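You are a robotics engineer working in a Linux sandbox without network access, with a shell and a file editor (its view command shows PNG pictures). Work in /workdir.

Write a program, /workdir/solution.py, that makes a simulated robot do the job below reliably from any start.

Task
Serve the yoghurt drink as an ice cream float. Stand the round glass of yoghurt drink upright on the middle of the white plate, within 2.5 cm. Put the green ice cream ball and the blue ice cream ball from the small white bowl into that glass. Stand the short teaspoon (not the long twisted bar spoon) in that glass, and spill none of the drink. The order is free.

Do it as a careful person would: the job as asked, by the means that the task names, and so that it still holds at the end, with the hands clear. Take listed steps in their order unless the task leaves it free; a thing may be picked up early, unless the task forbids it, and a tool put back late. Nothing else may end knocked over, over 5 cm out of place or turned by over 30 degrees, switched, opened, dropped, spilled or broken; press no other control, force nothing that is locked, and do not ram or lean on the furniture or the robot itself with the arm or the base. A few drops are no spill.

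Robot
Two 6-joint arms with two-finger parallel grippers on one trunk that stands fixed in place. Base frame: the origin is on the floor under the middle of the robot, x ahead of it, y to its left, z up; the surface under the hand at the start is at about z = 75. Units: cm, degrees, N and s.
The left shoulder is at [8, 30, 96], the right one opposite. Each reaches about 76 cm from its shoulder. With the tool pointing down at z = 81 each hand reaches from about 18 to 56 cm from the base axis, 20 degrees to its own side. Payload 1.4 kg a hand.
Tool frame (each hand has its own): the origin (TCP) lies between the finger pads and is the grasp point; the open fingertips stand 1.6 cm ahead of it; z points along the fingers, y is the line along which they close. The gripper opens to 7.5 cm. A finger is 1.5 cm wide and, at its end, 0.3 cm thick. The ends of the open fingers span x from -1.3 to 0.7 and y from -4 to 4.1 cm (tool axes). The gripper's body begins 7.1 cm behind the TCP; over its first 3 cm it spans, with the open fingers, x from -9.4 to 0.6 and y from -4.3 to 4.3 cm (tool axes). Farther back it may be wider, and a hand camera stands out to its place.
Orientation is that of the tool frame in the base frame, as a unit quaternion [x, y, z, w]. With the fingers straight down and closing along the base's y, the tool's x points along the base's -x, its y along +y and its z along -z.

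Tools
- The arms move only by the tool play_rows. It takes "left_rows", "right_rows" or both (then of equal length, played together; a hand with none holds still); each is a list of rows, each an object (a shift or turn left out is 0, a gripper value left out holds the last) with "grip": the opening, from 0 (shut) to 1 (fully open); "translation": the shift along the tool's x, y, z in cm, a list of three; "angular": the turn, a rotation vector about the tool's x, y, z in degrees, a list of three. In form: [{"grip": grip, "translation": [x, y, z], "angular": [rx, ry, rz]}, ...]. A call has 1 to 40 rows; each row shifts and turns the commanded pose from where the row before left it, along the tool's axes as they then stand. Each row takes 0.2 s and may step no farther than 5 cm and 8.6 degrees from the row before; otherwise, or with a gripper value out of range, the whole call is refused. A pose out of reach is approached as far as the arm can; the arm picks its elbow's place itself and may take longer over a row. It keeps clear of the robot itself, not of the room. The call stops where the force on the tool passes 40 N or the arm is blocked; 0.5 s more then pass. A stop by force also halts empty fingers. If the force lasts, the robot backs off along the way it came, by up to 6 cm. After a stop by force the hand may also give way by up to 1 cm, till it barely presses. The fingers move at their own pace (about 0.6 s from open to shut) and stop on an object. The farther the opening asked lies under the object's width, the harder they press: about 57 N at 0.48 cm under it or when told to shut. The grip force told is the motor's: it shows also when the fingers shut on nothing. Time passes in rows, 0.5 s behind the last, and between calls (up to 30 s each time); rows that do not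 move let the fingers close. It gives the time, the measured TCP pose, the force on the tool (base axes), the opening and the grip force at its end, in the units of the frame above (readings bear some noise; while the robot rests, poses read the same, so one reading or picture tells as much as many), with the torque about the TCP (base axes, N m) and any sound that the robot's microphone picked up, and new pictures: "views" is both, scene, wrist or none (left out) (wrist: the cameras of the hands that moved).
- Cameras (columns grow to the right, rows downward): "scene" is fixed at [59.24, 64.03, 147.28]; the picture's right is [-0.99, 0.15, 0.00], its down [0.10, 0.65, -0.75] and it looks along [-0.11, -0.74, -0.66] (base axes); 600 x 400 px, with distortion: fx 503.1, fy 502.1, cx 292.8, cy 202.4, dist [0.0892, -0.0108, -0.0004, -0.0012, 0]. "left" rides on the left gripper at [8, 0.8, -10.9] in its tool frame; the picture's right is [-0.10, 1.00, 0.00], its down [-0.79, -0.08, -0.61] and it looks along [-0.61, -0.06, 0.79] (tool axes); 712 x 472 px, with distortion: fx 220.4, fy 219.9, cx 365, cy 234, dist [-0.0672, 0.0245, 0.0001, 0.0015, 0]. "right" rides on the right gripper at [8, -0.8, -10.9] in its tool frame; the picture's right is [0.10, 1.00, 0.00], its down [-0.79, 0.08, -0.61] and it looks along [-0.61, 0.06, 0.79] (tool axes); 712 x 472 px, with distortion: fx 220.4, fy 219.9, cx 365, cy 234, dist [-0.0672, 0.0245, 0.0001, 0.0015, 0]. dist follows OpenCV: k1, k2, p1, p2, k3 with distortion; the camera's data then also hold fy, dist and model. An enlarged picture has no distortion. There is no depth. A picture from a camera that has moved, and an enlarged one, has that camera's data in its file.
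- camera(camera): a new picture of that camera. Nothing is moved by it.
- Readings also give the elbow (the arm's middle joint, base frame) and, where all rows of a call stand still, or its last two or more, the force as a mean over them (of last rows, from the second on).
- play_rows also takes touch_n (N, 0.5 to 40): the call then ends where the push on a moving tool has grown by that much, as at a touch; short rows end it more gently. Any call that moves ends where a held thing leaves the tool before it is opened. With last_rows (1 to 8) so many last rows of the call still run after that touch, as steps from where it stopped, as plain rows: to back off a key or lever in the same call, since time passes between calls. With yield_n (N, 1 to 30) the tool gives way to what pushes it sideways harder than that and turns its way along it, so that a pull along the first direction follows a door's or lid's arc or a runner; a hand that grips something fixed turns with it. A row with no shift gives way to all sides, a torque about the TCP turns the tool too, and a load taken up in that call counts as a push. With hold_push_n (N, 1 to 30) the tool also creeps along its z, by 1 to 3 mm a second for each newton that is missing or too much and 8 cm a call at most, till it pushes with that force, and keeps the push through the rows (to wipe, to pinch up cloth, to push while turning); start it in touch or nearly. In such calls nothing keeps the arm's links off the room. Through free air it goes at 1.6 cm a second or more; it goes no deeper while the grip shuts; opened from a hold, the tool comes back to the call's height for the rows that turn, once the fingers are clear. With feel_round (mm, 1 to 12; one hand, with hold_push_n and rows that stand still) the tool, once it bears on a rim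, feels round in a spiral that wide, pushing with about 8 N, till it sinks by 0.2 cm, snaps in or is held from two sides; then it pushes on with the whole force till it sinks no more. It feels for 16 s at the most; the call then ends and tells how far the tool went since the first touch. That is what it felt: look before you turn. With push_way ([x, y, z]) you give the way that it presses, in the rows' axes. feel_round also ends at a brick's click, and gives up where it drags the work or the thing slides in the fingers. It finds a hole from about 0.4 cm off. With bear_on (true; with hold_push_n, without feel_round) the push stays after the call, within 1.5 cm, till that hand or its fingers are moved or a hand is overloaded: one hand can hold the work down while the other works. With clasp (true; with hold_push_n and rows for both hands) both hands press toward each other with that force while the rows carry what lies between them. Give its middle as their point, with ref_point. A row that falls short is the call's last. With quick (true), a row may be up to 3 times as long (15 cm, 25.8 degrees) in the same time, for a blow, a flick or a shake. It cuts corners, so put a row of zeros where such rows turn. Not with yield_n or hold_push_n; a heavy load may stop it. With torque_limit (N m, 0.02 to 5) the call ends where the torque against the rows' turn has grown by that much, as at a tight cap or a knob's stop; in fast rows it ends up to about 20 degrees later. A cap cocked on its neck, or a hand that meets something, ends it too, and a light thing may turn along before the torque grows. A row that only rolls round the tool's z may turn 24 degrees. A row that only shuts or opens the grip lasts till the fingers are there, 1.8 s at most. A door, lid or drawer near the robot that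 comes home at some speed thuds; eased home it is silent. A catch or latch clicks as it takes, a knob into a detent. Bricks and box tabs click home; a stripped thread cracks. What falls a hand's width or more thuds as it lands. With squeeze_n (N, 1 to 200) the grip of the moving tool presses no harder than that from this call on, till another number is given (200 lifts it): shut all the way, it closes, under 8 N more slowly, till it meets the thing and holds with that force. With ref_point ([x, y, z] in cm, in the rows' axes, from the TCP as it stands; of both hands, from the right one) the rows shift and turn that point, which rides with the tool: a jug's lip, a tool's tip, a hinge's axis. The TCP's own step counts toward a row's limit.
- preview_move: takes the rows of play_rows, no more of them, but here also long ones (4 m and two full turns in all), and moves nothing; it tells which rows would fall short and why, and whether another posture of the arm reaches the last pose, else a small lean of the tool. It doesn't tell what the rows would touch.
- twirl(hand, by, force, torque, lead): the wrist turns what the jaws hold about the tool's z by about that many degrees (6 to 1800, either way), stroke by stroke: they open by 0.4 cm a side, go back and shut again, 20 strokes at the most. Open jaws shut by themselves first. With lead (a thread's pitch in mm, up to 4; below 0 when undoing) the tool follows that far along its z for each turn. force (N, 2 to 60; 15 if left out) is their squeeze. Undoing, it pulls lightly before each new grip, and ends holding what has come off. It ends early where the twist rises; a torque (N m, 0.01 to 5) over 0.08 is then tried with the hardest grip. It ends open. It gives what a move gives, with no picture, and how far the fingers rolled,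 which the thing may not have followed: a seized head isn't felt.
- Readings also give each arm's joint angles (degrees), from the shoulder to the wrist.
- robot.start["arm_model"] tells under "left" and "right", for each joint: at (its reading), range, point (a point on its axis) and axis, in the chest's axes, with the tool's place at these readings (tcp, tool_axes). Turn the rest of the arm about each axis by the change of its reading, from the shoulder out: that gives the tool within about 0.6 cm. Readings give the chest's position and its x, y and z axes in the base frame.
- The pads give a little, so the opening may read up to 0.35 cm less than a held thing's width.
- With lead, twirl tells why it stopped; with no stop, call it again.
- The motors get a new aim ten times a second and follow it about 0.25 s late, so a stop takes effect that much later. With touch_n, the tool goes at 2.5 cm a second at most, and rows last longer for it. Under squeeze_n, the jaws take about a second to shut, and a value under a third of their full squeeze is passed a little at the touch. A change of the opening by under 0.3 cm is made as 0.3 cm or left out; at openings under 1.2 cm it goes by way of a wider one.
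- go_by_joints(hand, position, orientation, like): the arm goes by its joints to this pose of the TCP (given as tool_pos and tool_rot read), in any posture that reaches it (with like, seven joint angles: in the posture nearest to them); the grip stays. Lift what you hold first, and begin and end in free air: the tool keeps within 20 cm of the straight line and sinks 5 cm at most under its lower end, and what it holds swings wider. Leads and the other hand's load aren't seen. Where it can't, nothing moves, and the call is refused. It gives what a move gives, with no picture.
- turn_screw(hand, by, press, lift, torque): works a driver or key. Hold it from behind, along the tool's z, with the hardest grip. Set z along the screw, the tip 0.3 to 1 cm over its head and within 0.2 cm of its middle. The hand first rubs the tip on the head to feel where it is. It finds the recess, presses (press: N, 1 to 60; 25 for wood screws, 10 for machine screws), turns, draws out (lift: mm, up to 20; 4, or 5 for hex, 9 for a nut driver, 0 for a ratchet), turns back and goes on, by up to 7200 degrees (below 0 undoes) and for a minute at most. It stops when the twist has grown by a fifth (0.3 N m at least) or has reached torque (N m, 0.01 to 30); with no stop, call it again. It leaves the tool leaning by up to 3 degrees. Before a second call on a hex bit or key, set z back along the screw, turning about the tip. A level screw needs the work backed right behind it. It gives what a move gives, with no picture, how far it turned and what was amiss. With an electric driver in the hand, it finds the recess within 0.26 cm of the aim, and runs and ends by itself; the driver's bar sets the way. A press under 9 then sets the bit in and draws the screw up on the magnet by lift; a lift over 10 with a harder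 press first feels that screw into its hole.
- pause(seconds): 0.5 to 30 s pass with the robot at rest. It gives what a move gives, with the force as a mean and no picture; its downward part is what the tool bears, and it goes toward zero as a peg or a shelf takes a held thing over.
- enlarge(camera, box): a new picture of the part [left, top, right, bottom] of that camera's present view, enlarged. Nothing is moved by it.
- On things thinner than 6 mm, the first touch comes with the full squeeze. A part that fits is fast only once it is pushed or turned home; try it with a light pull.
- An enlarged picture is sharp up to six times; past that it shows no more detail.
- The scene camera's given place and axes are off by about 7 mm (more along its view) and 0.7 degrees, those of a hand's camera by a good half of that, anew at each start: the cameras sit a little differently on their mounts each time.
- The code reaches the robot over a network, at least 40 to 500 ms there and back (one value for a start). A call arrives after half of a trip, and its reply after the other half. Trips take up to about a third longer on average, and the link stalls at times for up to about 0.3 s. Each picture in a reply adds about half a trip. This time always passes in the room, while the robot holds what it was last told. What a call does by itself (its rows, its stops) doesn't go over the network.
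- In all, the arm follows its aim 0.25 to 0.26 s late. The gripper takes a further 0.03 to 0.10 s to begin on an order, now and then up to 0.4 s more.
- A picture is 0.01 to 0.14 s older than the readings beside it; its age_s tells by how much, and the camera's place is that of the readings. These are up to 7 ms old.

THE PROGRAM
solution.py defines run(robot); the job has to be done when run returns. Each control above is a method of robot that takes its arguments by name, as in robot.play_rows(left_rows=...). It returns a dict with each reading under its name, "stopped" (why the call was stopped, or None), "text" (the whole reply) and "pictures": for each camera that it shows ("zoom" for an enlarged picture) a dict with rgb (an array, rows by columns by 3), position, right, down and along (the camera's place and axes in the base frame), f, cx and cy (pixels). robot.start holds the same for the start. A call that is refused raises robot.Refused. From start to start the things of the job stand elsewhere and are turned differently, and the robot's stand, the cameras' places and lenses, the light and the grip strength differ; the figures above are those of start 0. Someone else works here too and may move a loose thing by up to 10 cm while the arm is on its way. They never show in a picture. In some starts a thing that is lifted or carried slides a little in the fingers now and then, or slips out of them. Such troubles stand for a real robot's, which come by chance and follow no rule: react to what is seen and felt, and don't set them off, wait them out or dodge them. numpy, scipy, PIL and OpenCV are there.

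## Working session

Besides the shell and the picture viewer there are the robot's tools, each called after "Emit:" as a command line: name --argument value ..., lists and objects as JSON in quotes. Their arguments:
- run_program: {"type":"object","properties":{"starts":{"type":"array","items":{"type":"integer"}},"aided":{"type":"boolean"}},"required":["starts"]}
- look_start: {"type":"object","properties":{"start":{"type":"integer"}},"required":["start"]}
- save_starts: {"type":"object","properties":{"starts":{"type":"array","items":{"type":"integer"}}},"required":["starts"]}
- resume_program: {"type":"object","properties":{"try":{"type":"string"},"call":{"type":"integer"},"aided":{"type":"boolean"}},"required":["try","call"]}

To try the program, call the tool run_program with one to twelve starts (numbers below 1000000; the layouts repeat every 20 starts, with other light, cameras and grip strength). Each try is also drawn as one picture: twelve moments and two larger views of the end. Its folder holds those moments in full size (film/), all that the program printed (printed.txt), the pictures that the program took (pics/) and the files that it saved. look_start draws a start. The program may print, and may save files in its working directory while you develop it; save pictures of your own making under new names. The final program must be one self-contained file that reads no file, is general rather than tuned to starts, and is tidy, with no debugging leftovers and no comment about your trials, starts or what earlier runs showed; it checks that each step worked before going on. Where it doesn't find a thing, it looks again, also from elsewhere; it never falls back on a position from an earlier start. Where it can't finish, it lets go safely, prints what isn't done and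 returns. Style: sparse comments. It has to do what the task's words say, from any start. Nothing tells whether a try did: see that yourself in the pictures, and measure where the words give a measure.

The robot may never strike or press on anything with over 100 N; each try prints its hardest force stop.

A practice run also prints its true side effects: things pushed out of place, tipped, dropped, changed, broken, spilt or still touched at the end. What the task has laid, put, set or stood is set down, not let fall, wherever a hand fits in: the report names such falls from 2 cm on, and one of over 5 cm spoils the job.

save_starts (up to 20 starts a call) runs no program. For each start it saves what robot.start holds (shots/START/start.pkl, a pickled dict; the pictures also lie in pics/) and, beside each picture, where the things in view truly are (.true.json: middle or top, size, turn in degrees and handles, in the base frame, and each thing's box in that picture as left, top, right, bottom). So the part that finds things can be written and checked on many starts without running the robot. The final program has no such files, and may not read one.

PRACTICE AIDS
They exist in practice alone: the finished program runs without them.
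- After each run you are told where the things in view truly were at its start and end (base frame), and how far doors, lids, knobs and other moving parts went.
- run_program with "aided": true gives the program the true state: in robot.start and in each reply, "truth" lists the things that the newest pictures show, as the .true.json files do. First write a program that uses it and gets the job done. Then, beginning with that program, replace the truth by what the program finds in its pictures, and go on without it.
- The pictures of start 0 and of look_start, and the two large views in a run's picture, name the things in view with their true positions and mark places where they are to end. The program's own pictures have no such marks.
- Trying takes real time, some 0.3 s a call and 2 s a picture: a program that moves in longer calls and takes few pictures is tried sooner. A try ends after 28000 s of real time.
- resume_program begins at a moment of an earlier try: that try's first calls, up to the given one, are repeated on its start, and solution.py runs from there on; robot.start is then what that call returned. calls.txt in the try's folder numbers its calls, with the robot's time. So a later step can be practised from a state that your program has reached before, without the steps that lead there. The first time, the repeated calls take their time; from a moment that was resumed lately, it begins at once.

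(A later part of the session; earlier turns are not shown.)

```bash
cd /workdir && for s in 1 ; do echo "=== $s"; awk '/guess spoon/{f=1} f' runs/011_start$s/moves.txt | cut -c1-220 | head -170; done
```

```text
=== 1
[98 150s] guess spoon 0.52 [45.  2.] d=[ 4.1 -7.7]
    . 99 r n=17 p=[ 27.92 -13.26 102.27] lag=[-0.09 -0.01 -0.31] [0.2 0.5 0.3] F=[2.3, 0.3, 0.1] w=7.48 0.0  
    . 100 r n=8 p=[41.73 -2.54 91.98] lag=[-0.58 -0.18  0.36] [-0.2  0.4  0.2] F=[-3.6, -3.3, -1.0] w=7.48 0.0  
[101 161s] fit spoon [40.76  7.79 75.  ] 288 score 0.59 d=[-0.14 -1.91  0.  ] 2 tcp [41.74 -2.61 91.95]
[101 161s] spoon plan right z [ 0.4  -0.05 -0.91] slant 10
    . 102 r n=14 p=[38.73 10.59 86.98] lag=[-0.38 -0.22  0.42] [ 0.6  0.3 -0.2] F=[-5.0, -10.2, -0.8] w=3.17 0.1  
[103 168s] fit spoon [41.38  9.66 75.  ] -70 score 0.71 d=[ 0.48 -0.04  0.  ] 4 tcp [38.81 10.53 86.94]
    . 104 r n=8 p=[39.87 12.8  80.03] lag=[-0.12 -0.03  0.4 ] [ 0.5  0.1 -0.5] F=[-4.7, -12.1, 1.4] w=3.17 0.1  
[105 170s] fit spoon [41.51  9.54 75.  ] -72 score 0.82 d=[ 0.61 -0.16  0.  ] 2 tcp [39.96 12.77 80.05]
    . 106 r n=2 p=[39.77 12.68 78.1 ] lag=[-0.18  0.1   0.44] [0.4 0.3 0.5] F=[1.2, 1.3, 0.9] w=3.17 0.0  
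    . 107 r n=2 p=[39.75 12.52 77.71] lag=[-0.24  0.02  0.45] [0.1 0.2 0.4] F=[0.4, 2.0, 1.5] w=3.17 0.1  
    . 108 r n=2 p=[39.78 12.5  77.67] lag=[-0.26 -0.02  0.81] [0.1 0.3 0.3] F=[-0.7, 0.3, 3.9] w=3.17 0.1  
    . 109 r n=2 p=[39.81 12.51 77.7 ] lag=[-0.26 -0.03  1.24] [0.2 0.2 0.3] F=[0.9, 2.1, 3.2] w=3.17 0.9  
[109 175s] spoon touch True [-0.02 -0.04  1.14]
    . 111 r n=6 p=[40.3  12.83 77.7 ] lag=[0.23 0.29 1.24] [ 0.6 -1.9  0.4] F=[2.4, 3.7, 1.7] w=0.08 58.4  
[111 178s] trouble the teaspoon was missed
    . 112 r n=11 p=[39.85 12.17 84.35] lag=[-0.22 -0.37 -2.41] [-0.3 -0.4  0.5] F=[0.1, 0.9, -0.9] w=0.08 58.7  ["right hand out of reach, approached as far as the arm can: row 9 (row 9: the arm can't take that pose from
    . 113 r n=15 p=[ 34.73 -10.59  91.72] lag=[ 0.03  0.18 -0.21] [-0.4  0.8  0.3] F=[2.8, 2.8, 0.9] w=7.46 0.0  
[114 184s] fit glass [38.93 -8.11 75.65] tilt [ 1.5 -1.2] score 0.71  d=[ 0.13 -0.81  0.05] tcp [ 34.74 -10.63  91.68]
[114 184s] afloat [0.96, 0.77] handle 0.83 ['blue', 'glass', 'green']
[114 184s] fit plate [39.63 -8.11 74.59] tilt [-0.1 -0.3] score 0.77  d=[ 0.33 -0.71 -0.41] tcp [ 34.74 -10.63  91.68]
[114 184s] off the middle [-0.7  -0.    1.06]
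    . 115 r n=9 p=[39.3   6.83 92.33] lag=[ 0.16 -0.07  0.7 ] [ 1.1 -0.3 -0.6] F=[-4.7, -4.8, -0.3] w=7.46 0.1  
[116 188s] fit spoon [34.76  9.79 75.  ] 222 score 0.75 d=[ 0.06 -0.91  0.4 ] -1 tcp [39.29  6.77 92.31]
[116 188s] spoon plan left z [-0.31 -0.28 -0.91] slant 25
    . 117 r n=9 p=[ 24.92  -9.1  102.6 ] lag=[0.44 0.32 0.02] [ 0.6  0.1 -0.2] F=[-0.2, -1.6, -1.5] w=7.46 0.1  
    . 118 r n=19 p=[ 23.55 -50.93 102.34] lag=[-0.22  0.25 -0.24] [ 0.2  0.4 -0.3] F=[-3.9, 2.8, -4.0] w=7.46 0.1  
    . 119 l n=13 p=[ 32.86  23.25 102.33] lag=[ 0.09  0.16 -0.27] [-0.2  0.2  0.1] F=[4.3, -0.2, 1.6] w=7.5 0.1  
    . 120 l n=13 p=[37.49 12.58 86.97] lag=[-0.11  0.23  0.27] [ 0.2 -0.2 -0.4] F=[-4.4, 1.3, 1.4] w=3.21 0.0  
[121 204s] fit spoon [34.26 11.29 75.  ] -138 score 0.85 d=[-0.44  0.59  0.4 ] -1 tcp [37.52 12.53 86.98]
    . 122 l n=7 p=[37.27 13.53 80.33] lag=[ 0.05 -0.09  0.39] [-0.1 -0.7  0.1] F=[-1.0, -0.2, 3.8] w=3.21 0.1  
[123 207s] fit spoon [34.51 11.04 75.  ] -137 score 0.82 d=[-0.19  0.34  0.4 ] 0 tcp [37.3  13.47 80.33]
    . 124 l n=3 p=[37.32 13.67 78.23] lag=[ 0.06 -0.07  0.42] [-0.1 -0.6 -0.4] F=[1.4, -1.9, 0.9] w=3.21 0.1  
    . 125 l n=2 p=[37.28 13.69 77.75] lag=[ 0.03 -0.03  0.34] [-0.  -0.3 -0.3] F=[-2.1, 0.1, 1.4] w=3.21 0.0  
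    . 126 l n=2 p=[37.25 13.65 77.35] lag=[-0.02 -0.05  0.34] [-0.   0.  -0.4] F=[-4.2, 0.3, 1.7] w=3.21 0.0  
    . 127 l n=2 p=[37.36 13.67 76.9 ] lag=[ 0.06 -0.03  0.29] [-0.  -0.3 -0.3] F=[-0.4, 0.0, 2.4] w=3.21 0.0  
    . 128 l n=2 p=[37.41 13.69 76.7 ] lag=[0.14 0.   0.49] [-0.1 -0.4 -0.3] F=[-1.5, -0.1, 3.2] w=3.21 0.1  
    . 129 l n=2 p=[37.41 13.64 76.68] lag=[ 0.2  -0.02  0.87] [-0.2 -0.5 -0.3] F=[-1.0, 0.9, 4.6] w=3.21 0.0  
    . 130 l n=2 p=[37.45 13.66 76.65] lag=[ 0.3  -0.01  1.24] [-0.2 -0.4 -0.2] F=[-3.7, 0.6, 6.2] w=3.21 0.4  
[130 214s] spoon touch True [ 0.14  0.01 -0.05]
    . 132 l n=6 p=[37.3  13.65 76.58] lag=[ 0.15 -0.02  1.17] [-0.3 -0.1 -0.2] F=[-0.1, 0.5, 4.8] w=0.71 30.1  
    . 134 l n=13 p=[36.91 13.78 87.09] lag=[-0.24  0.11 -0.74] [ 0.   0.7 -0. ] F=[0.8, 0.2, -2.3] w=0.71 30.1  
    . 135 l n=33 p=[35.26 -3.76 97.9 ] lag=[-0.11  0.23  0.26] [-0.1  0.4  0.3] F=[0.3, 1.1, 2.0] w=0.71 29.9  
[136 228s] fit glass [39.25 -7.04 75.56] tilt [ 1.4 -0.6] score 0.56  d=[ 0.45  0.26 -0.04] tcp [35.28 -3.79 97.91]
[136 228s] fit glass [39.23 -7.01 75.57] tilt [ 1.4 -0.5] score 0.56  d=[ 0.43  0.29 -0.03] tcp [35.28 -3.79 97.91]
[136 228s]    TRUE spoon [34.9, -3.8, 93.7] yaw 140.0 tilt 78 [86.7, 100.8]
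    . 137 l n=4 p=[38.17 -6.23 97.04] lag=[-0.24  0.15 -0.21] [0.3 0.3 0.4] F=[-3.6, 2.8, -1.9] w=0.71 29.6  
    . 138 l n=1 p=[38.33 -6.23 97.43] lag=[-0.2   0.06 -0.29] [0.3 0.2 0.4] F=[-2.1, 1.2, -1.9] w=0.71 29.5  
[139 232s] fit glass [39.06 -6.99 75.77] tilt [ 1.4 -0.1] score 0.62  d=[0.26 0.31 0.17] tcp [38.33 -6.27 97.43]
[139 232s]    TRUE spoon [37.9, -6.3, 93.2] yaw 138.0 tilt 77 [86.2, 100.3]
    . 140 l n=4 p=[40.59 -8.83 97.87] lag=[-0.25  0.3  -0.11] [0.1 0.  0.3] F=[-5.1, 5.4, -2.8] w=0.71 29.9  
    . 141 l n=1 p=[40.69 -9.03 97.79] lag=[-0.19  0.34 -0.01] [0.1 0.  0.3] F=[-2.4, 2.7, -0.6] w=0.71 29.7  
[142 235s]    TRUE spoon [40.3, -9.1, 93.6] yaw 137.0 tilt 78 [86.5, 100.6]
    . 143 l n=3 p=[40.72 -9.23 97.53] lag=[-0.12  0.16  0.43] [ 0.1 -0.1  0.4] F=[-1.5, 1.2, 1.7] w=0.71 29.8  
    . 144 l n=3 p=[40.77 -9.17 97.02] lag=[-0.02  0.12  0.62] [-0.1 -0.1  0.3] F=[-0.2, -0.5, 2.6] w=0.71 30.1  
    . 145 l n=3 p=[40.61 -9.12 96.08] lag=[-0.1   0.11  0.38] [0.2 0.  0.2] F=[-1.2, 0.0, 1.1] w=0.71 30.3  
    . 146 l n=3 p=[40.67 -9.12 95.49] lag=[-0.05  0.08  0.49] [-0.1 -0.2  0.3] F=[0.8, -0.1, 2.4] w=0.71 29.9  
    . 147 l n=3 p=[40.7  -9.11 94.79] lag=[-0.    0.06  0.49] [ 0.1 -0.1  0.4] F=[-0.9, 0.2, 0.6] w=0.71 29.8  
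    . 148 l n=3 p=[40.65 -8.99 94.02] lag=[-0.01  0.15  0.42] [-0.1 -0.1  0.3] F=[2.0, -2.8, 0.7] w=0.71 29.9  
    . 149 l n=3 p=[40.66 -9.05 93.35] lag=[0.01 0.14 0.45] [-0.1 -0.2  0.3] F=[-0.3, 0.4, 2.1] w=0.71 30.0  
    . 150 l n=3 p=[40.67 -9.1  92.65] lag=[0.04 0.1  0.45] [-0.1 -0.1  0.3] F=[0.3, -1.0, 2.5] w=0.71 30.3  
[151 244s] fit glass [38.94 -7.21 75.88] tilt [2.2 0.2] score 0.62  d=[0.14 0.09 0.28] tcp [40.69 -9.14 92.63]
[151 244s]    TRUE spoon [40.3, -9.1, 88.4] yaw 137.0 tilt 78 [81.4, 95.5]
    . 152 l n=3 p=[40.18 -8.69 91.43] lag=[-0.12  0.12 -0.17] [0.4 0.3 0.2] F=[1.9, -2.1, 0.9] w=0.71 30.0  
    . 153 l n=3 p=[40.21 -8.63 91.17] lag=[-0.05  0.04  0.17] [0.2 0.  0.2] F=[1.4, -1.4, 1.1] w=0.71 29.6  
    . 154 l n=3 p=[40.11 -8.54 90.78] lag=[-0.08  0.03  0.38] [-0.  -0.2  0.2] F=[0.4, 0.1, 1.5] w=0.71 29.9  
    . 155 l n=3 p=[40.05 -8.42 90.29] lag=[-0.14  0.11  0.49] [-0.  -0.2  0.2] F=[-0.3, -0.4, 2.2] w=0.71 30.4  
    . 156 l n=3 p=[40.17 -8.53 89.69] lag=[-0.06  0.02  0.49] [-0.1 -0.3  0.3] F=[0.2, -0.4, 2.5] w=0.71 29.7  
    . 157 l n=3 p=[40.16 -8.47 89.07] lag=[-0.03  0.04  0.47] [-0.  -0.1  0.2] F=[0.2, -0.6, 1.6] w=0.71 30.0  
    . 158 l n=3 p=[40.16 -8.42 88.43] lag=[-0.    0.08  0.43] [-0.  -0.1  0.2] F=[0.3, -0.5, 1.5] w=0.71 30.0  
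    . 159 l n=3 p=[40.13 -8.44 87.77] lag=[-0.    0.09  0.37] [0.1 0.1 0.2] F=[1.0, 0.4, 1.7] w=0.71 29.8  
    . 160 l n=3 p=[40.13 -8.55 87.19] lag=[ 0.01 -0.01  0.39] [ 0.1 -0.1  0.3] F=[-2.3, 2.2, 2.3] w=0.71 29.6  
    . 161 l n=3 p=[40.28 -8.62 86.92] lag=[ 0.17 -0.13  0.72] [-0.4 -0.4  0.2] F=[-1.0, -0.2, 3.2] w=0.71 30.4  
    . 162 l n=3 p=[40.33 -8.78 86.84] lag=[ 0.32 -0.39  1.24] [-1.2 -1.2  0.2] F=[0.5, -0.5, 2.6] w=0.71 29.7  
    . 163 l n=3 p=[40.42 -8.84 86.7 ] lag=[ 0.54 -0.64  1.7 ] [-1.9 -1.8  0.2] F=[0.1, -0.4, 3.8] w=0.71 29.9  
[163 259s] spoon in True [-0.21  0.23  0.51]
[164 259s] fit glass [39.04 -7.39 75.78] tilt [ 2.8 -0.7] score 0.53  d=[ 0.24 -0.09  0.18] tcp [40.44 -8.91 86.73]
[164 259s] fit glass [39.1  -7.62 75.72] tilt [ 2.4 -0.7] score 0.53  d=[ 0.3  -0.32  0.12] tcp [40.44 -8.91 86.73]
[164 259s]    TRUE spoon [40.1, -8.6, 82.7] yaw 136.0 tilt 77 [75.7, 89.8]
    . 165 l n=4 p=[40.19 -8.63 86.3 ] lag=[ 0.31 -0.43  1.3 ] [-1.5 -1.5  0.2] F=[-0.8, 1.0, 2.5] w=3.02 0.0  
    . 166 l n=10 p=[36.21 -3.94 88.82] lag=[ 0.25 -0.28 -0.18] [-0.1 -0.3  0.3] F=[3.1, -3.3, -1.5] w=3.02 0.1  
    . 167 l n=6 p=[35.74 -3.46 93.43] lag=[-0.22  0.2  -0.75] [0.5 0.3 0.1] F=[1.2, -0.2, -2.9] w=3.02 0.1  
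    . 168 l n=7 p=[35.59 -3.4  93.64] lag=[-0.16  0.26  0.14] [-0.4 -0.3 -0.2] F=[-4.7, 6.2, -2.1] w=7.5 0.1  
[169 269s] fit glass [38.68 -6.82 76.02] tilt [0.1 0.7] score 0.66  d=[-0.12  0.48  0.42] tcp [35.58 -3.41 93.65]
[169 269s] afloat [0.82, 0.24] handle 1.0 ['blue', 'glass', 'green', 'spoon']
[169 269s] fit plate [39.44 -7.28 75.01] tilt [-1.1 -0.5] score 0.72  d=[0.14 0.12 0.01] tcp [35.58 -3.41 93.65]
[169 269s] off the middle [-0.75  0.46  1.01]
    . 170 l n=4 p=[31.89  0.95 93.09] lag=[-0.    0.12 -0.41] [0.3 0.3 0. ] F=[4.6, -4.4, 1.9] w=7.5 0.1  
[171 272s] fit glass [39.2  -6.9  75.72] tilt [ 0.2 -0.3] score 0.73  d=[0.4  0.4  0.12] tcp [31.85  0.9  93.07]
[171 272s] afloat [0.94, 0.17] handle 1.0 ['blue', 'glass', 'green', 'spoon']
[171 272s] fit plate [39.94 -7.32 74.87] tilt [-0.7 -0.4] score 0.74  d=[ 0.64  0.08 -0.13] tcp [31.85  0.9  93.07]
[171 272s] off the middle [-0.74  0.42  0.85]
    . 172 l n=7 p=[ 24.4    9.58 102.46] lag=[ 0.04  0.25 -0.14] [-0. -0.  0.] F=[-1.6, 2.6, -3.1] w=7.5 0.1  
    . 173 l n=19 p=[ 23.74  51.24 102.62] lag=[-0.05  0.06  0.02] [ 0.3 -0.1 -0.1] F=[-2.3, -3.9, -2.5] w=7.5 0.1  
    . 174 r n=10 p=[ 33.62 -29.2  102.18] lag=[-0.02 -0.09 -0.4 ] [ 0.6  0.6 -0.3] F=[5.2, 1.1, 3.3] w=7.46 0.1  
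    . 175 r n=4 p=[ 30.93 -29.19  93.43] lag=[ 0.01  0.   -0.07] [ 0.5  0.8 -0.3] F=[5.5, -0.1, 1.9] w=7.46 0.1  
[176 283s] fit bowl [ 33.87 -28.48  75.18] tilt [ 3.3 -3.7] score 0.59  d=[-0.13  0.52  0.18] tcp [ 30.82 -29.17  93.37]
[176 283s] fit green [ 31.82 -31.91  76.88] tilt [0. 0.] score 0.25 0.05 d=[ -5.48 -22.61  -1.72] tcp [ 30.82 -29.17  93.37]
[176 283s] fit blue [ 37.07 -26.38  76.88] tilt [0. 0.] score 0.01 0.0 d=[ -3.43 -17.18  -1.72] tcp [ 30.82 -29.17  93.37]
    . 177 r n=3 p=[ 27.12 -28.75  93.72] lag=[0.06 0.1  0.22] [ 0.5  0.6 -0.3] F=[1.7, -1.4, 2.8] w=7.46 0.0  
[178 286s] fit bowl [ 34.19 -29.15  74.98] tilt [ 1.1 -4.5] score 0.67  d=[ 0.19 -0.15 -0.02] tcp [ 27.09 -28.75  93.66]
[178 286s] fit green [ 33.65 -33.22  76.67] tilt [0. 0.] score 0.18 0.04 d=[ -3.65 -23.92  -1.93] tcp [ 27.09 -28.75  93.66]
[178 286s] fit blue [ 30.17 -29.13  76.68] tilt [0. 0.] score 0.01 0.01 d=[-10.33 -19.93  -1.92] tcp [ 27.09 -28.75  93.66]
    . 179 r n=9 p=[36.37 -8.99 93.79] lag=[ 0.07 -0.07  0.29] [ 0.7  0.1 -0.1] F=[-5.9, -4.5, -2.4] w=7.46 0.2  
[180 289s] fit blue [41.2  -9.73 76.73] tilt [0. 0.] score 0.67 0.3 d=[ 0.7  -0.53 -1.87] tcp [36.36 -9.02 93.75]
[180 289s] trouble the blue ball is out of reach
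    . 181 r n=2 p=[ 38.11 -11.44  93.75] lag=[-0.02  0.05  0.25] [ 0.7  0.2 -0.1] F=[4.3, 3.7, 2.7] w=7.46 0.0  
[182 291s] fit blue [40.99 -9.66 77.12] tilt [0. 0.] score 0.65 0.35 d=[ 0.49 -0.46 -1.48] tcp [ 38.09 -11.48  93.73]
[182 291s] trouble the blue ball is out of reach
    . 183 r n=1 p=[ 37.91 -11.41  93.55] lag=[-0.02  0.03  0.05] [ 0.5  0.5 -0.3] F=[-3.7, -2.2, -0.7] w=7.46 0.1  
[184 292s] fit blue [40.95 -9.58 77.08] tilt [0. 0.] score 0.62 0.36 d=[ 0.45 -0.38 -1.52] tcp [ 37.91 -11.48  93.53]
[184 292s] trouble the blue ball is out of reach
    . 185 r n=1 p=[ 37.87 -11.4   93.5 ] lag=[-0.03 -0.04 -0.  ] [ 0.5  0.5 -0.4] F=[2.7, 0.9, 0.9] w=7.46 0.1  
[186 294s] fit blue [40.96 -9.51 77.02] tilt [0. 0.] score 0.62 0.36 d=[ 0.46 -0.31 -1.58] tcp [ 37.86 -11.46  93.47]
[186 294s] trouble the blue ball is out of reach
    . 187 r n=1 p=[ 37.86 -11.4   93.5 ] lag=[-0.04 -0.1  -0.  ] [ 0.4  0.6 -0.3] F=[-0.8, -1.4, -0.5] w=7.46 0.0  
[188 295s] fit blue [40.96 -9.47 77.03] tilt [0. 0.] score 0.62 0.36 d=[ 0.46 -0.27 -1.57] tcp [ 37.83 -11.44  93.5 ]
[188 295s] trouble the blue ball is out of reach
    . 189 r n=5 p=[ 30.03 -15.96 102.3 ] lag=[ 0.17  0.06 -0.28] [ 0.3  0.6 -0.2] F=[1.6, -0.7, -0.6] w=7.46 0.1  
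    . 190 r n=16 p=[ 23.47 -50.95 102.44] lag=[-0.3   0.23 -0.14] [ 0.3  0.4 -0.5] F=[-1.5, 2.0, -1.9] w=7.46 0.1  
[190 301s] spent {'play_rows': (136, 1299), 'camera': (54, 134)} 1488
```

```bash
cd /workdir && for s in 3 ; do echo "=== $s"; awk '/guess spoon/{f=1} f' runs/011_start$s/moves.txt | cut -c1-200 | head -100; done
```

```text
=== 3
[98 156s] guess spoon 0.67 [34.  21.6] d=[ 0.1 -2. ]
    . 99 l n=13 p=[ 32.66  23.61 102.71] lag=[-0.18  0.22  0.09] [-0.1 -0.   0.1] F=[-2.4, 0.9, -1.0] w=7.51 0.0  
    . 100 l n=4 p=[31.42 23.72 91.52] lag=[ 0.12 -0.05 -0.11] [0.1 0.7 0.2] F=[4.6, -0.2, -0.3] w=7.51 0.1  
[101 165s] fit spoon [33.73 22.92 75.  ] 192 score 0.69 d=[-0.17 -0.68  0.  ] -1 tcp [31.43 23.72 91.51]
[101 165s] spoon plan left z [-0.25  0.32 -0.91] slant 10
    . 102 l n=9 p=[37.13 23.17 86.73] lag=[-0.04  0.16  0.17] [-0.6 -0.7 -0. ] F=[-5.8, 1.9, -0.2] w=3.22 0.0  
[103 171s] fit spoon [33.48 23.04 75.  ] -165 score 0.73 d=[-0.42 -0.56  0.  ] 2 tcp [37.1  23.22 86.74]
    . 104 l n=7 p=[37.13 23.09 80.47] lag=[ 0.17 -0.03  0.58] [-0.2 -0.5 -0.5] F=[0.5, 0.2, 2.5] w=3.22 0.0  
[105 174s] fit spoon [33.36 23.17 75.  ] -164 score 0.81 d=[-0.54 -0.43  0.  ] 3 tcp [37.13 23.1  80.49]
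    . 106 l n=3 p=[36.82 23.39 77.99] lag=[ 0.2  -0.11  0.51] [ 0.  -0.3 -0.5] F=[0.7, -0.5, 0.8] w=3.22 0.0  
    . 107 l n=2 p=[36.86 23.43 77.63] lag=[ 0.25 -0.12  0.55] [-0.1 -0.4 -0.3] F=[-0.6, -0.4, 3.1] w=3.22 0.0  
    . 108 l n=2 p=[36.8  23.46 77.21] lag=[ 0.23 -0.11  0.53] [ 0.  -0.3 -0.3] F=[-0.6, -0.2, 1.3] w=3.22 0.1  
    . 109 l n=2 p=[36.72 23.48 77.04] lag=[ 0.16 -0.1   0.76] [ 0.  -0.2 -0.3] F=[-2.7, -0.2, 3.2] w=3.18 0.1  
    . 110 l n=2 p=[36.72 23.48 77.03] lag=[ 0.11 -0.09  1.15] [ 0.  -0.2 -0.3] F=[-1.3, -0.9, 5.0] w=3.18 0.1  
    . 111 l n=2 p=[36.74 23.48 77.  ] lag=[ 0.09 -0.09  1.52] [-0.  -0.1 -0.4] F=[-3.8, 0.3, 6.8] w=3.18 0.0  
[111 181s] spoon touch True [-0.05  0.01  0.44]
    . 113 l n=6 p=[36.83 23.56 76.64] lag=[ 0.18 -0.01  1.16] [ 0.3 -0.4 -0.6] F=[0.5, -0.4, 5.4] w=0.0 29.2  
[113 184s] trouble the teaspoon was missed
    . 114 l n=12 p=[36.45 23.64 86.18] lag=[-0.2   0.07 -0.66] [ 0.4  0.5 -0.3] F=[1.2, -0.7, -2.7] w=0.0 29.7  
    . 115 l n=16 p=[33.74  0.45 91.96] lag=[ 0.27  0.2  -0.36] [0.9 0.3 0.8] F=[5.3, -4.4, 1.2] w=7.47 0.0  
[116 191s] fit glass [36.57 -2.87 75.85] tilt [ 4.7 -0.9] score 0.64  d=[-0.63  0.03  0.25] tcp [33.77  0.4  91.97]
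[116 191s] afloat [0.77, 0.67] handle 0.9 ['blue', 'glass', 'green']
[116 191s] fit plate [36.47 -3.33 74.88] tilt [-0.8 -0.4] score 0.76  d=[-0.53 -0.23 -0.12] tcp [33.77  0.4  91.97]
[116 191s] off the middle [0.09 0.46 0.97]
    . 117 l n=10 p=[29.84 23.91 91.64] lag=[-0.09 -0.12  0.01] [ 0.2  0.4 -0.3] F=[2.9, -2.1, 1.2] w=7.47 0.1  
[118 194s] fit spoon [33.36 22.67 75.  ] 198 score 0.67 d=[-0.24 -1.13  0.  ] 5 tcp [29.89 23.92 91.64]
[118 194s] spoon plan left z [-0.28  0.3  -0.91] slant 10
    . 119 l n=10 p=[36.75 23.09 86.71] lag=[-0.01 -0.03  0.15] [-0.6 -0.7 -0.3] F=[-0.8, 0.5, 1.3] w=3.22 0.1  
[120 200s] fit spoon [33.23 23.29 75.  ] -164 score 0.73 d=[-0.37 -0.51  0.  ] 2 tcp [36.76 23.14 86.71]
    . 121 l n=7 p=[36.87 23.52 80.37] lag=[ 0.19 -0.1   0.46] [-0.4 -0.8  0.3] F=[-0.5, -0.3, 1.4] w=3.22 0.1  
[122 203s] fit spoon [33.23 23.54 75.  ] -164 score 0.8 d=[-0.37 -0.26  0.  ] 2 tcp [36.89 23.53 80.36]
    . 123 l n=3 p=[36.77 23.66 78.11] lag=[ 0.29 -0.29  0.51] [-0.5 -0.7  0.4] F=[-0.5, -0.8, 2.4] w=3.22 0.0  
    . 124 l n=2 p=[36.59 23.77 77.78] lag=[ 0.17 -0.29  0.58] [-0.5 -0.7  0.4] F=[0.1, 0.2, 1.4] w=3.22 0.0  
    . 125 l n=2 p=[36.59 23.77 77.33] lag=[ 0.13 -0.33  0.53] [-0.4 -0.5  0.3] F=[-0.7, -0.9, 1.7] w=3.22 0.1  
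    . 126 l n=2 p=[36.55 23.79 77.07] lag=[ 0.04 -0.36  0.67] [-0.5 -0.4  0.3] F=[-1.4, -0.7, 2.2] w=3.22 0.1  
    . 127 l n=2 p=[36.57 23.81 77.04] lag=[-0.01 -0.37  1.04] [-0.4 -0.2  0.1] F=[-4.7, 0.1, 4.4] w=3.22 0.1  
    . 128 l n=2 p=[36.57 23.79 77.02] lag=[-0.07 -0.41  1.42] [-0.4 -0.2  0.1] F=[-4.5, 0.8, 5.9] w=3.22 0.0  
[128 210s] spoon touch True [-0.1  -0.05  0.46]
    . 130 l n=6 p=[36.86 23.9  76.71] lag=[ 0.22 -0.3   1.11] [-0.2 -0.4 -0.1] F=[-1.3, -0.1, 4.8] w=0.0 0.0  
[130 212s] trouble the teaspoon was missed
    . 131 l n=12 p=[36.44 24.13 86.45] lag=[-0.2  -0.07 -0.44] [0.  0.8 0.1] F=[0.7, -0.7, -2.6] w=0.0 0.1  
    . 132 l n=16 p=[33.23  0.82 91.84] lag=[ 0.05  0.05 -0.27] [1.  0.3 0.8] F=[2.4, -3.4, 1.3] w=7.51 0.1  
[133 219s] fit glass [36.5  -2.74 75.98] tilt [ 4.5 -1.2] score 0.67  d=[-0.7   0.16  0.38] tcp [33.26  0.81 91.83]
[133 219s] afloat [0.84, 0.63] handle 0.96 ['blue', 'glass', 'green']
[133 219s] fit plate [36.62 -3.08 75.15] tilt [ 0. -1.] score 0.72  d=[-0.38  0.02  0.15] tcp [33.26  0.81 91.83]
[133 219s] off the middle [-0.12  0.34  0.83]
    . 134 l n=10 p=[30.1  24.33 91.56] lag=[ 0.31 -0.03 -0.07] [ 0.3  0.3 -0.4] F=[3.7, -1.6, 1.1] w=7.51 0.0  
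[135 223s] fit spoon [33.36 23.54 75.  ] 192 score 0.68 d=[-0.04 -0.46  0.3 ] 0 tcp [30.13 24.32 91.59]
[135 223s] spoon plan left z [-0.29  0.14 -0.94] slant 15
    . 136 l n=8 p=[36.99 23.74 86.76] lag=[ 0.11 -0.2   0.09] [-0.2 -0.4 -0.4] F=[-7.8, 1.2, -0.1] w=3.18 0.1  
[137 228s] fit spoon [33.23 23.67 75.  ] -163 score 0.78 d=[-0.17 -0.33  0.3 ] 5 tcp [36.98 23.74 86.81]
    . 138 l n=7 p=[36.85 24.43 80.85] lag=[ 0.24 -0.13  0.78] [ 0.2 -0.6 -0.7] F=[2.2, -0.8, 2.6] w=3.18 0.5  
[139 231s] fit spoon [33.23 23.92 75.  ] -163 score 0.72 d=[-0.17 -0.08  0.3 ] 5 tcp [36.85 24.45 80.83]
    . 140 l n=3 p=[36.98 24.49 80.38] lag=[ 0.5  -0.26  3.  ] [ 1.4 -1.4 -0.7] F=[0.3, -3.1, 12.1] w=3.18 0.3  
    . 141 l n=2 p=[37.02 24.58 80.23] lag=[ 0.7  -0.24  3.25] [ 2.2 -1.8 -0.7] F=[1.9, -3.6, 14.8] w=3.22 0.5  
    . 142 l n=2 p=[37.03 24.63 80.11] lag=[ 0.89 -0.21  3.53] [ 2.5 -2.1 -0.9] F=[0.3, -5.2, 17.3] w=3.22 0.7  
    . 143 l n=2 p=[37.05 24.73 79.92] lag=[ 1.1  -0.1   3.74] [ 3.1 -2.7 -0.9] F=[0.8, -5.0, 16.8] w=3.22 0.1  
    . 144 l n=2 p=[37.08 24.81 79.73] lag=[1.33 0.05 3.95] [ 3.8 -3.2 -1.1] F=[-1.0, -5.2, 19.5] w=3.22 0.3  
    . 145 l n=2 p=[37.09 24.82 79.57] lag=[1.55 0.17 4.19] [ 4.4 -3.8 -1.2] F=[-0.5, -5.2, 20.6] w=3.22 1.2  
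    . 146 l n=2 p=[37.1  24.93 79.39] lag=[1.78 0.41 4.41] [ 5.  -4.3 -1.3] F=[-1.4, -5.4, 22.5] w=3.22 1.6  
    . 147 l n=2 p=[37.15 24.92 79.25] lag=[2.06 0.58 4.67] [ 5.5 -4.8 -1.3] F=[-1.7, -4.3, 23.1] w=3.26 1.7  
    . 148 l n=2 p=[37.14 24.97 79.08] lag=[2.31 0.82 4.9 ] [ 6.3 -5.1 -1.3] F=[-1.8, -3.8, 25.0] w=3.26 1.7  
    . 149 l n=2 p=[37.08 25.03 78.78] lag=[2.51 1.09 5.  ] [ 7.1 -5.8 -1.2] F=[-0.3, -3.6, 25.2] w=3.26 2.9  
    . 150 l n=2 p=[37.1  25.08 78.58] lag=[2.74 1.39 5.2 ] [ 7.9 -6.2 -1.1] F=[-1.8, -1.8, 26.8] w=3.26 3.6  
    . 151 l n=2 p=[37.14 25.12 78.31] lag=[3.01 1.71 5.33] [ 8.8 -6.9 -0.9] F=[-1.3, -2.4, 28.9] w=3.29 4.1  
    . 152 l n=2 p=[37.1  25.11 78.  ] lag=[3.22 2.   5.42] [ 9.4 -7.1 -0.5] F=[-1.6, -2.3, 28.9] w=3.29 4.6  
    . 153 l n=2 p=[37.15 25.15 77.67] lag=[3.5  2.34 5.49] [10.4 -7.7 -0.5] F=[-1.0, -0.9, 29.9] w=3.29 5.1  
    . 154 l n=2 p=[37.23 25.07 77.47] lag=[3.84 2.58 5.69] [11.1 -8.4 -0.2] F=[-1.6, -0.9, 30.3] w=3.29 5.9  
    . 155 l n=2 p=[37.3  24.14 77.06] lag=[4.22 1.92 5.68] [11.2 -9.6 -1.4] F=[-2.8, -4.7, 31.9] w=3.29 4.5  
    . 156 l n=3 p=[37.23 24.2  77.  ] lag=[4.5  1.7  6.02] [11.1 -9.9 -1.4] F=[-0.7, -6.3, 34.5] w=3.29 4.7  
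    . 157 l n=2 p=[37.2  24.3  76.83] lag=[4.78 1.55 6.25] [ 11.4 -10.6  -1.4] F=[-2.2, -6.0, 36.6] w=3.29 5.0  
    . 158 l n=2 p=[37.22 25.46 77.42] lag=[5.08 2.52 7.24] [ 15.7 -11.7  -1.8] F=[-2.0, -0.5, 2.5] w=3.18 0.1 stopped in row 2 (left hand): the force on the tool passed its limit at 40 N (the readings
[159 253s] trouble the left arm stopped: stopped in row 2 (left hand): the force on the tool passed its limit at 40 N (the readings are from after the stop); the commanded pose is now the measured one
    . 160 l n=11 p=[37.16 25.01 86.82] lag=[-0.29  0.18 -1.18] [ 0.2  1.4 -0.2] F=[0.0, -0.9, -2.6] w=3.18 0.0  ['stops so far: 1, the hardest at 40 N']
    . 161 l n=9 p=[29.81 24.74 91.15] lag=[ 0.03  0.05 -0.48] [-0.1  1.  -0. ] F=[2.8, -1.0, 1.5] w=7.47 0.0  ['stops so far: 1, the hardest at 40 N']
[162 258s] fit spoon [33.48 23.42 75.  ] 198 score 0.64 d=[ 0.08 -0.58  0.3 ] 6 tcp [29.83 24.73 91.14]
[162 258s] spoon plan left z [-0.23  0.14 -0.96] slant 10
    . 163 l n=9 p=[36.68 24.09 86.24] lag=[-0.13 -0.04 -0.4 ] [-0.8  0.4 -0.8] F=[-6.9, 1.2, 0.6] w=3.18 0.1  ['stops so far: 1, the hardest at 40 N']
[164 264s] fit spoon [33.36 23.79 75.  ] -164 score 0.77 d=[-0.04 -0.21  0.3 ] 4 tcp [36.69 24.13 86.24]
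    . 165 l n=7 p=[36.98 24.21 80.39] lag=[ 0.13 -0.2  -0.16] [-0.7  0.4  0.3] F=[-1.2, -0.1, 1.5] w=3.18 0.0  ['stops so far: 1, the hardest at 40 N']
[166 267s] fit spoon [33.11 23.79 75.  ] -162 score 0.74 d=[-0.29 -0.21  0.3 ] 6 tcp [36.98 24.22 80.38]
    . 167 l n=3 p=[37.11 24.36 79.42] lag=[ 0.81 -0.38  1.12] [ 0.6 -1.7 -2. ] F=[3.3, -4.9, 8.9] w=3.18 0.0  ['stops so far: 1, the hardest at 40 N']
    . 168 l n=2 p=[37.2  24.4  79.19] lag=[ 1.3  -0.44  1.29] [ 0.6 -2.9 -2. ] F=[0.3, -5.9, 11.4] w=3.15 0.0  ['stops so far: 1, the hardest at 40 N']
    . 169 l n=2 p=[37.24 24.44 79.02] lag=[ 1.74 -0.49  1.52] [ 0.8 -3.7 -2.1] F=[1.3, -6.6, 13.1] w=3.15 0.0  ['stops so far: 1, the hardest at 40 N']
    . 170 l n=2 p=[37.28 24.5  78.86] lag=[ 2.18 -0.49  1.76] [ 0.9 -4.7 -2.2] F=[1.8, -6.2, 13.4] w=3.15 0.2  ['stops so far: 1, the hardest at 40 N']
    . 171 l n=2 p=[37.34 24.59 78.65] lag=[ 2.64 -0.42  1.95] [ 1.6 -5.7 -2.6] F=[1.3, -5.9, 14.8] w=3.15 0.1  ['stops so far: 1, the hardest at 40 N']
    . 172 l n=2 p=[37.42 24.65 78.44] lag=[ 3.12 -0.33  2.14] [ 1.7 -6.6 -2.7] F=[2.3, -5.9, 17.6] w=3.15 0.1  ['stops so far: 1, the hardest at 40 N']
    . 173 l n=2 p=[37.5 24.7 78.2] lag=[ 3.6  -0.21  2.3 ] [ 2.1 -7.7 -2.8] F=[2.6, -5.2, 17.5] w=3.18 0.1  ['stops so far: 1, the hardest at 40 N']
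    . 174 l n=2 p=[37.4  24.85 77.87] lag=[3.9  0.04 2.37] [ 3.1 -8.5 -3.1] F=[1.5, -6.0, 18.7] w=3.18 0.0  ['stops so far: 1, the hardest at 40 N']
    . 175 l n=2 p=[37.49 24.84 77.62] lag=[4.39 0.21 2.52] [ 3.5 -9.6 -2.7] F=[2.0, -5.2, 19.4] w=3.18 0.7  ['stops so far: 1, the hardest at 40 N']
    . 176 l n=2 p=[37.58 24.93 77.4 ] lag=[4.88 0.48 2.7 ] [  4.3 -10.4  -2.6] F=[1.9, -5.4, 20.9] w=3.18 0.9  ['stops so far: 1, the hardest at 40 N']
    . 177 l n=3 p=[37.54 24.56 76.87] lag=[5.24 0.35 2.57] [  3.4 -10.9  -2.2] F=[1.3, 0.1, 1.9] w=3.18 0.0 stopped in row 3 (left hand): the force on the tool passed its limit at 40 N (the readings a
[178 281s] trouble the left arm stopped: stopped in row 3 (left hand): the force on the tool passed its limit at 40 N (the readings are from after the stop); the commanded pose is now the measured one
    . 179 l n=12 p=[37.05 24.62 87.13] lag=[-0.5   0.07 -0.87] [ 0.3  1.7 -0.2] F=[1.3, -0.1, -2.4] w=3.18 0.1  ['stops so far: 2, the hardest at 40 N']
    . 180 l n=8 p=[29.58 24.65 91.39] lag=[-0.08  0.07 -0.24] [0.  1.3 0.8] F=[4.2, -0.8, 0.9] w=7.44 0.1  ['stops so far: 2, the hardest at 40 N']
[181 286s] fit spoon [33.48 23.42 75.  ] 192 score 0.68 d=[ 0.08 -0.58  0.3 ] 0 tcp [29.61 24.64 91.39]
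[181 286s] spoon plan left z [-0.33 -0.07 -0.94] slant 20
    . 182 l n=8 p=[36.61 24.07 86.6 ] lag=[-0.46 -0.12 -0.11] [-0.   0.4 -0.6] F=[-2.3, 0.3, 1.1] w=3.44 0.1  ['stops so far: 2, the hardest at 40 N']
[183 292s] fit spoon [33.48 23.79 75.  ] -163 score 0.75 d=[ 0.08 -0.21  0.3 ] 5 tcp [36.62 24.07 86.61]
    . 184 l n=7 p=[37.29 24.74 82.52] lag=[-0.18 -0.25  2.2 ] [ 0.  -0.  -1.6] F=[-1.5, -3.8, 10.9] w=3.15 0.1  ['stops so far: 2, the hardest at 40 N']
```

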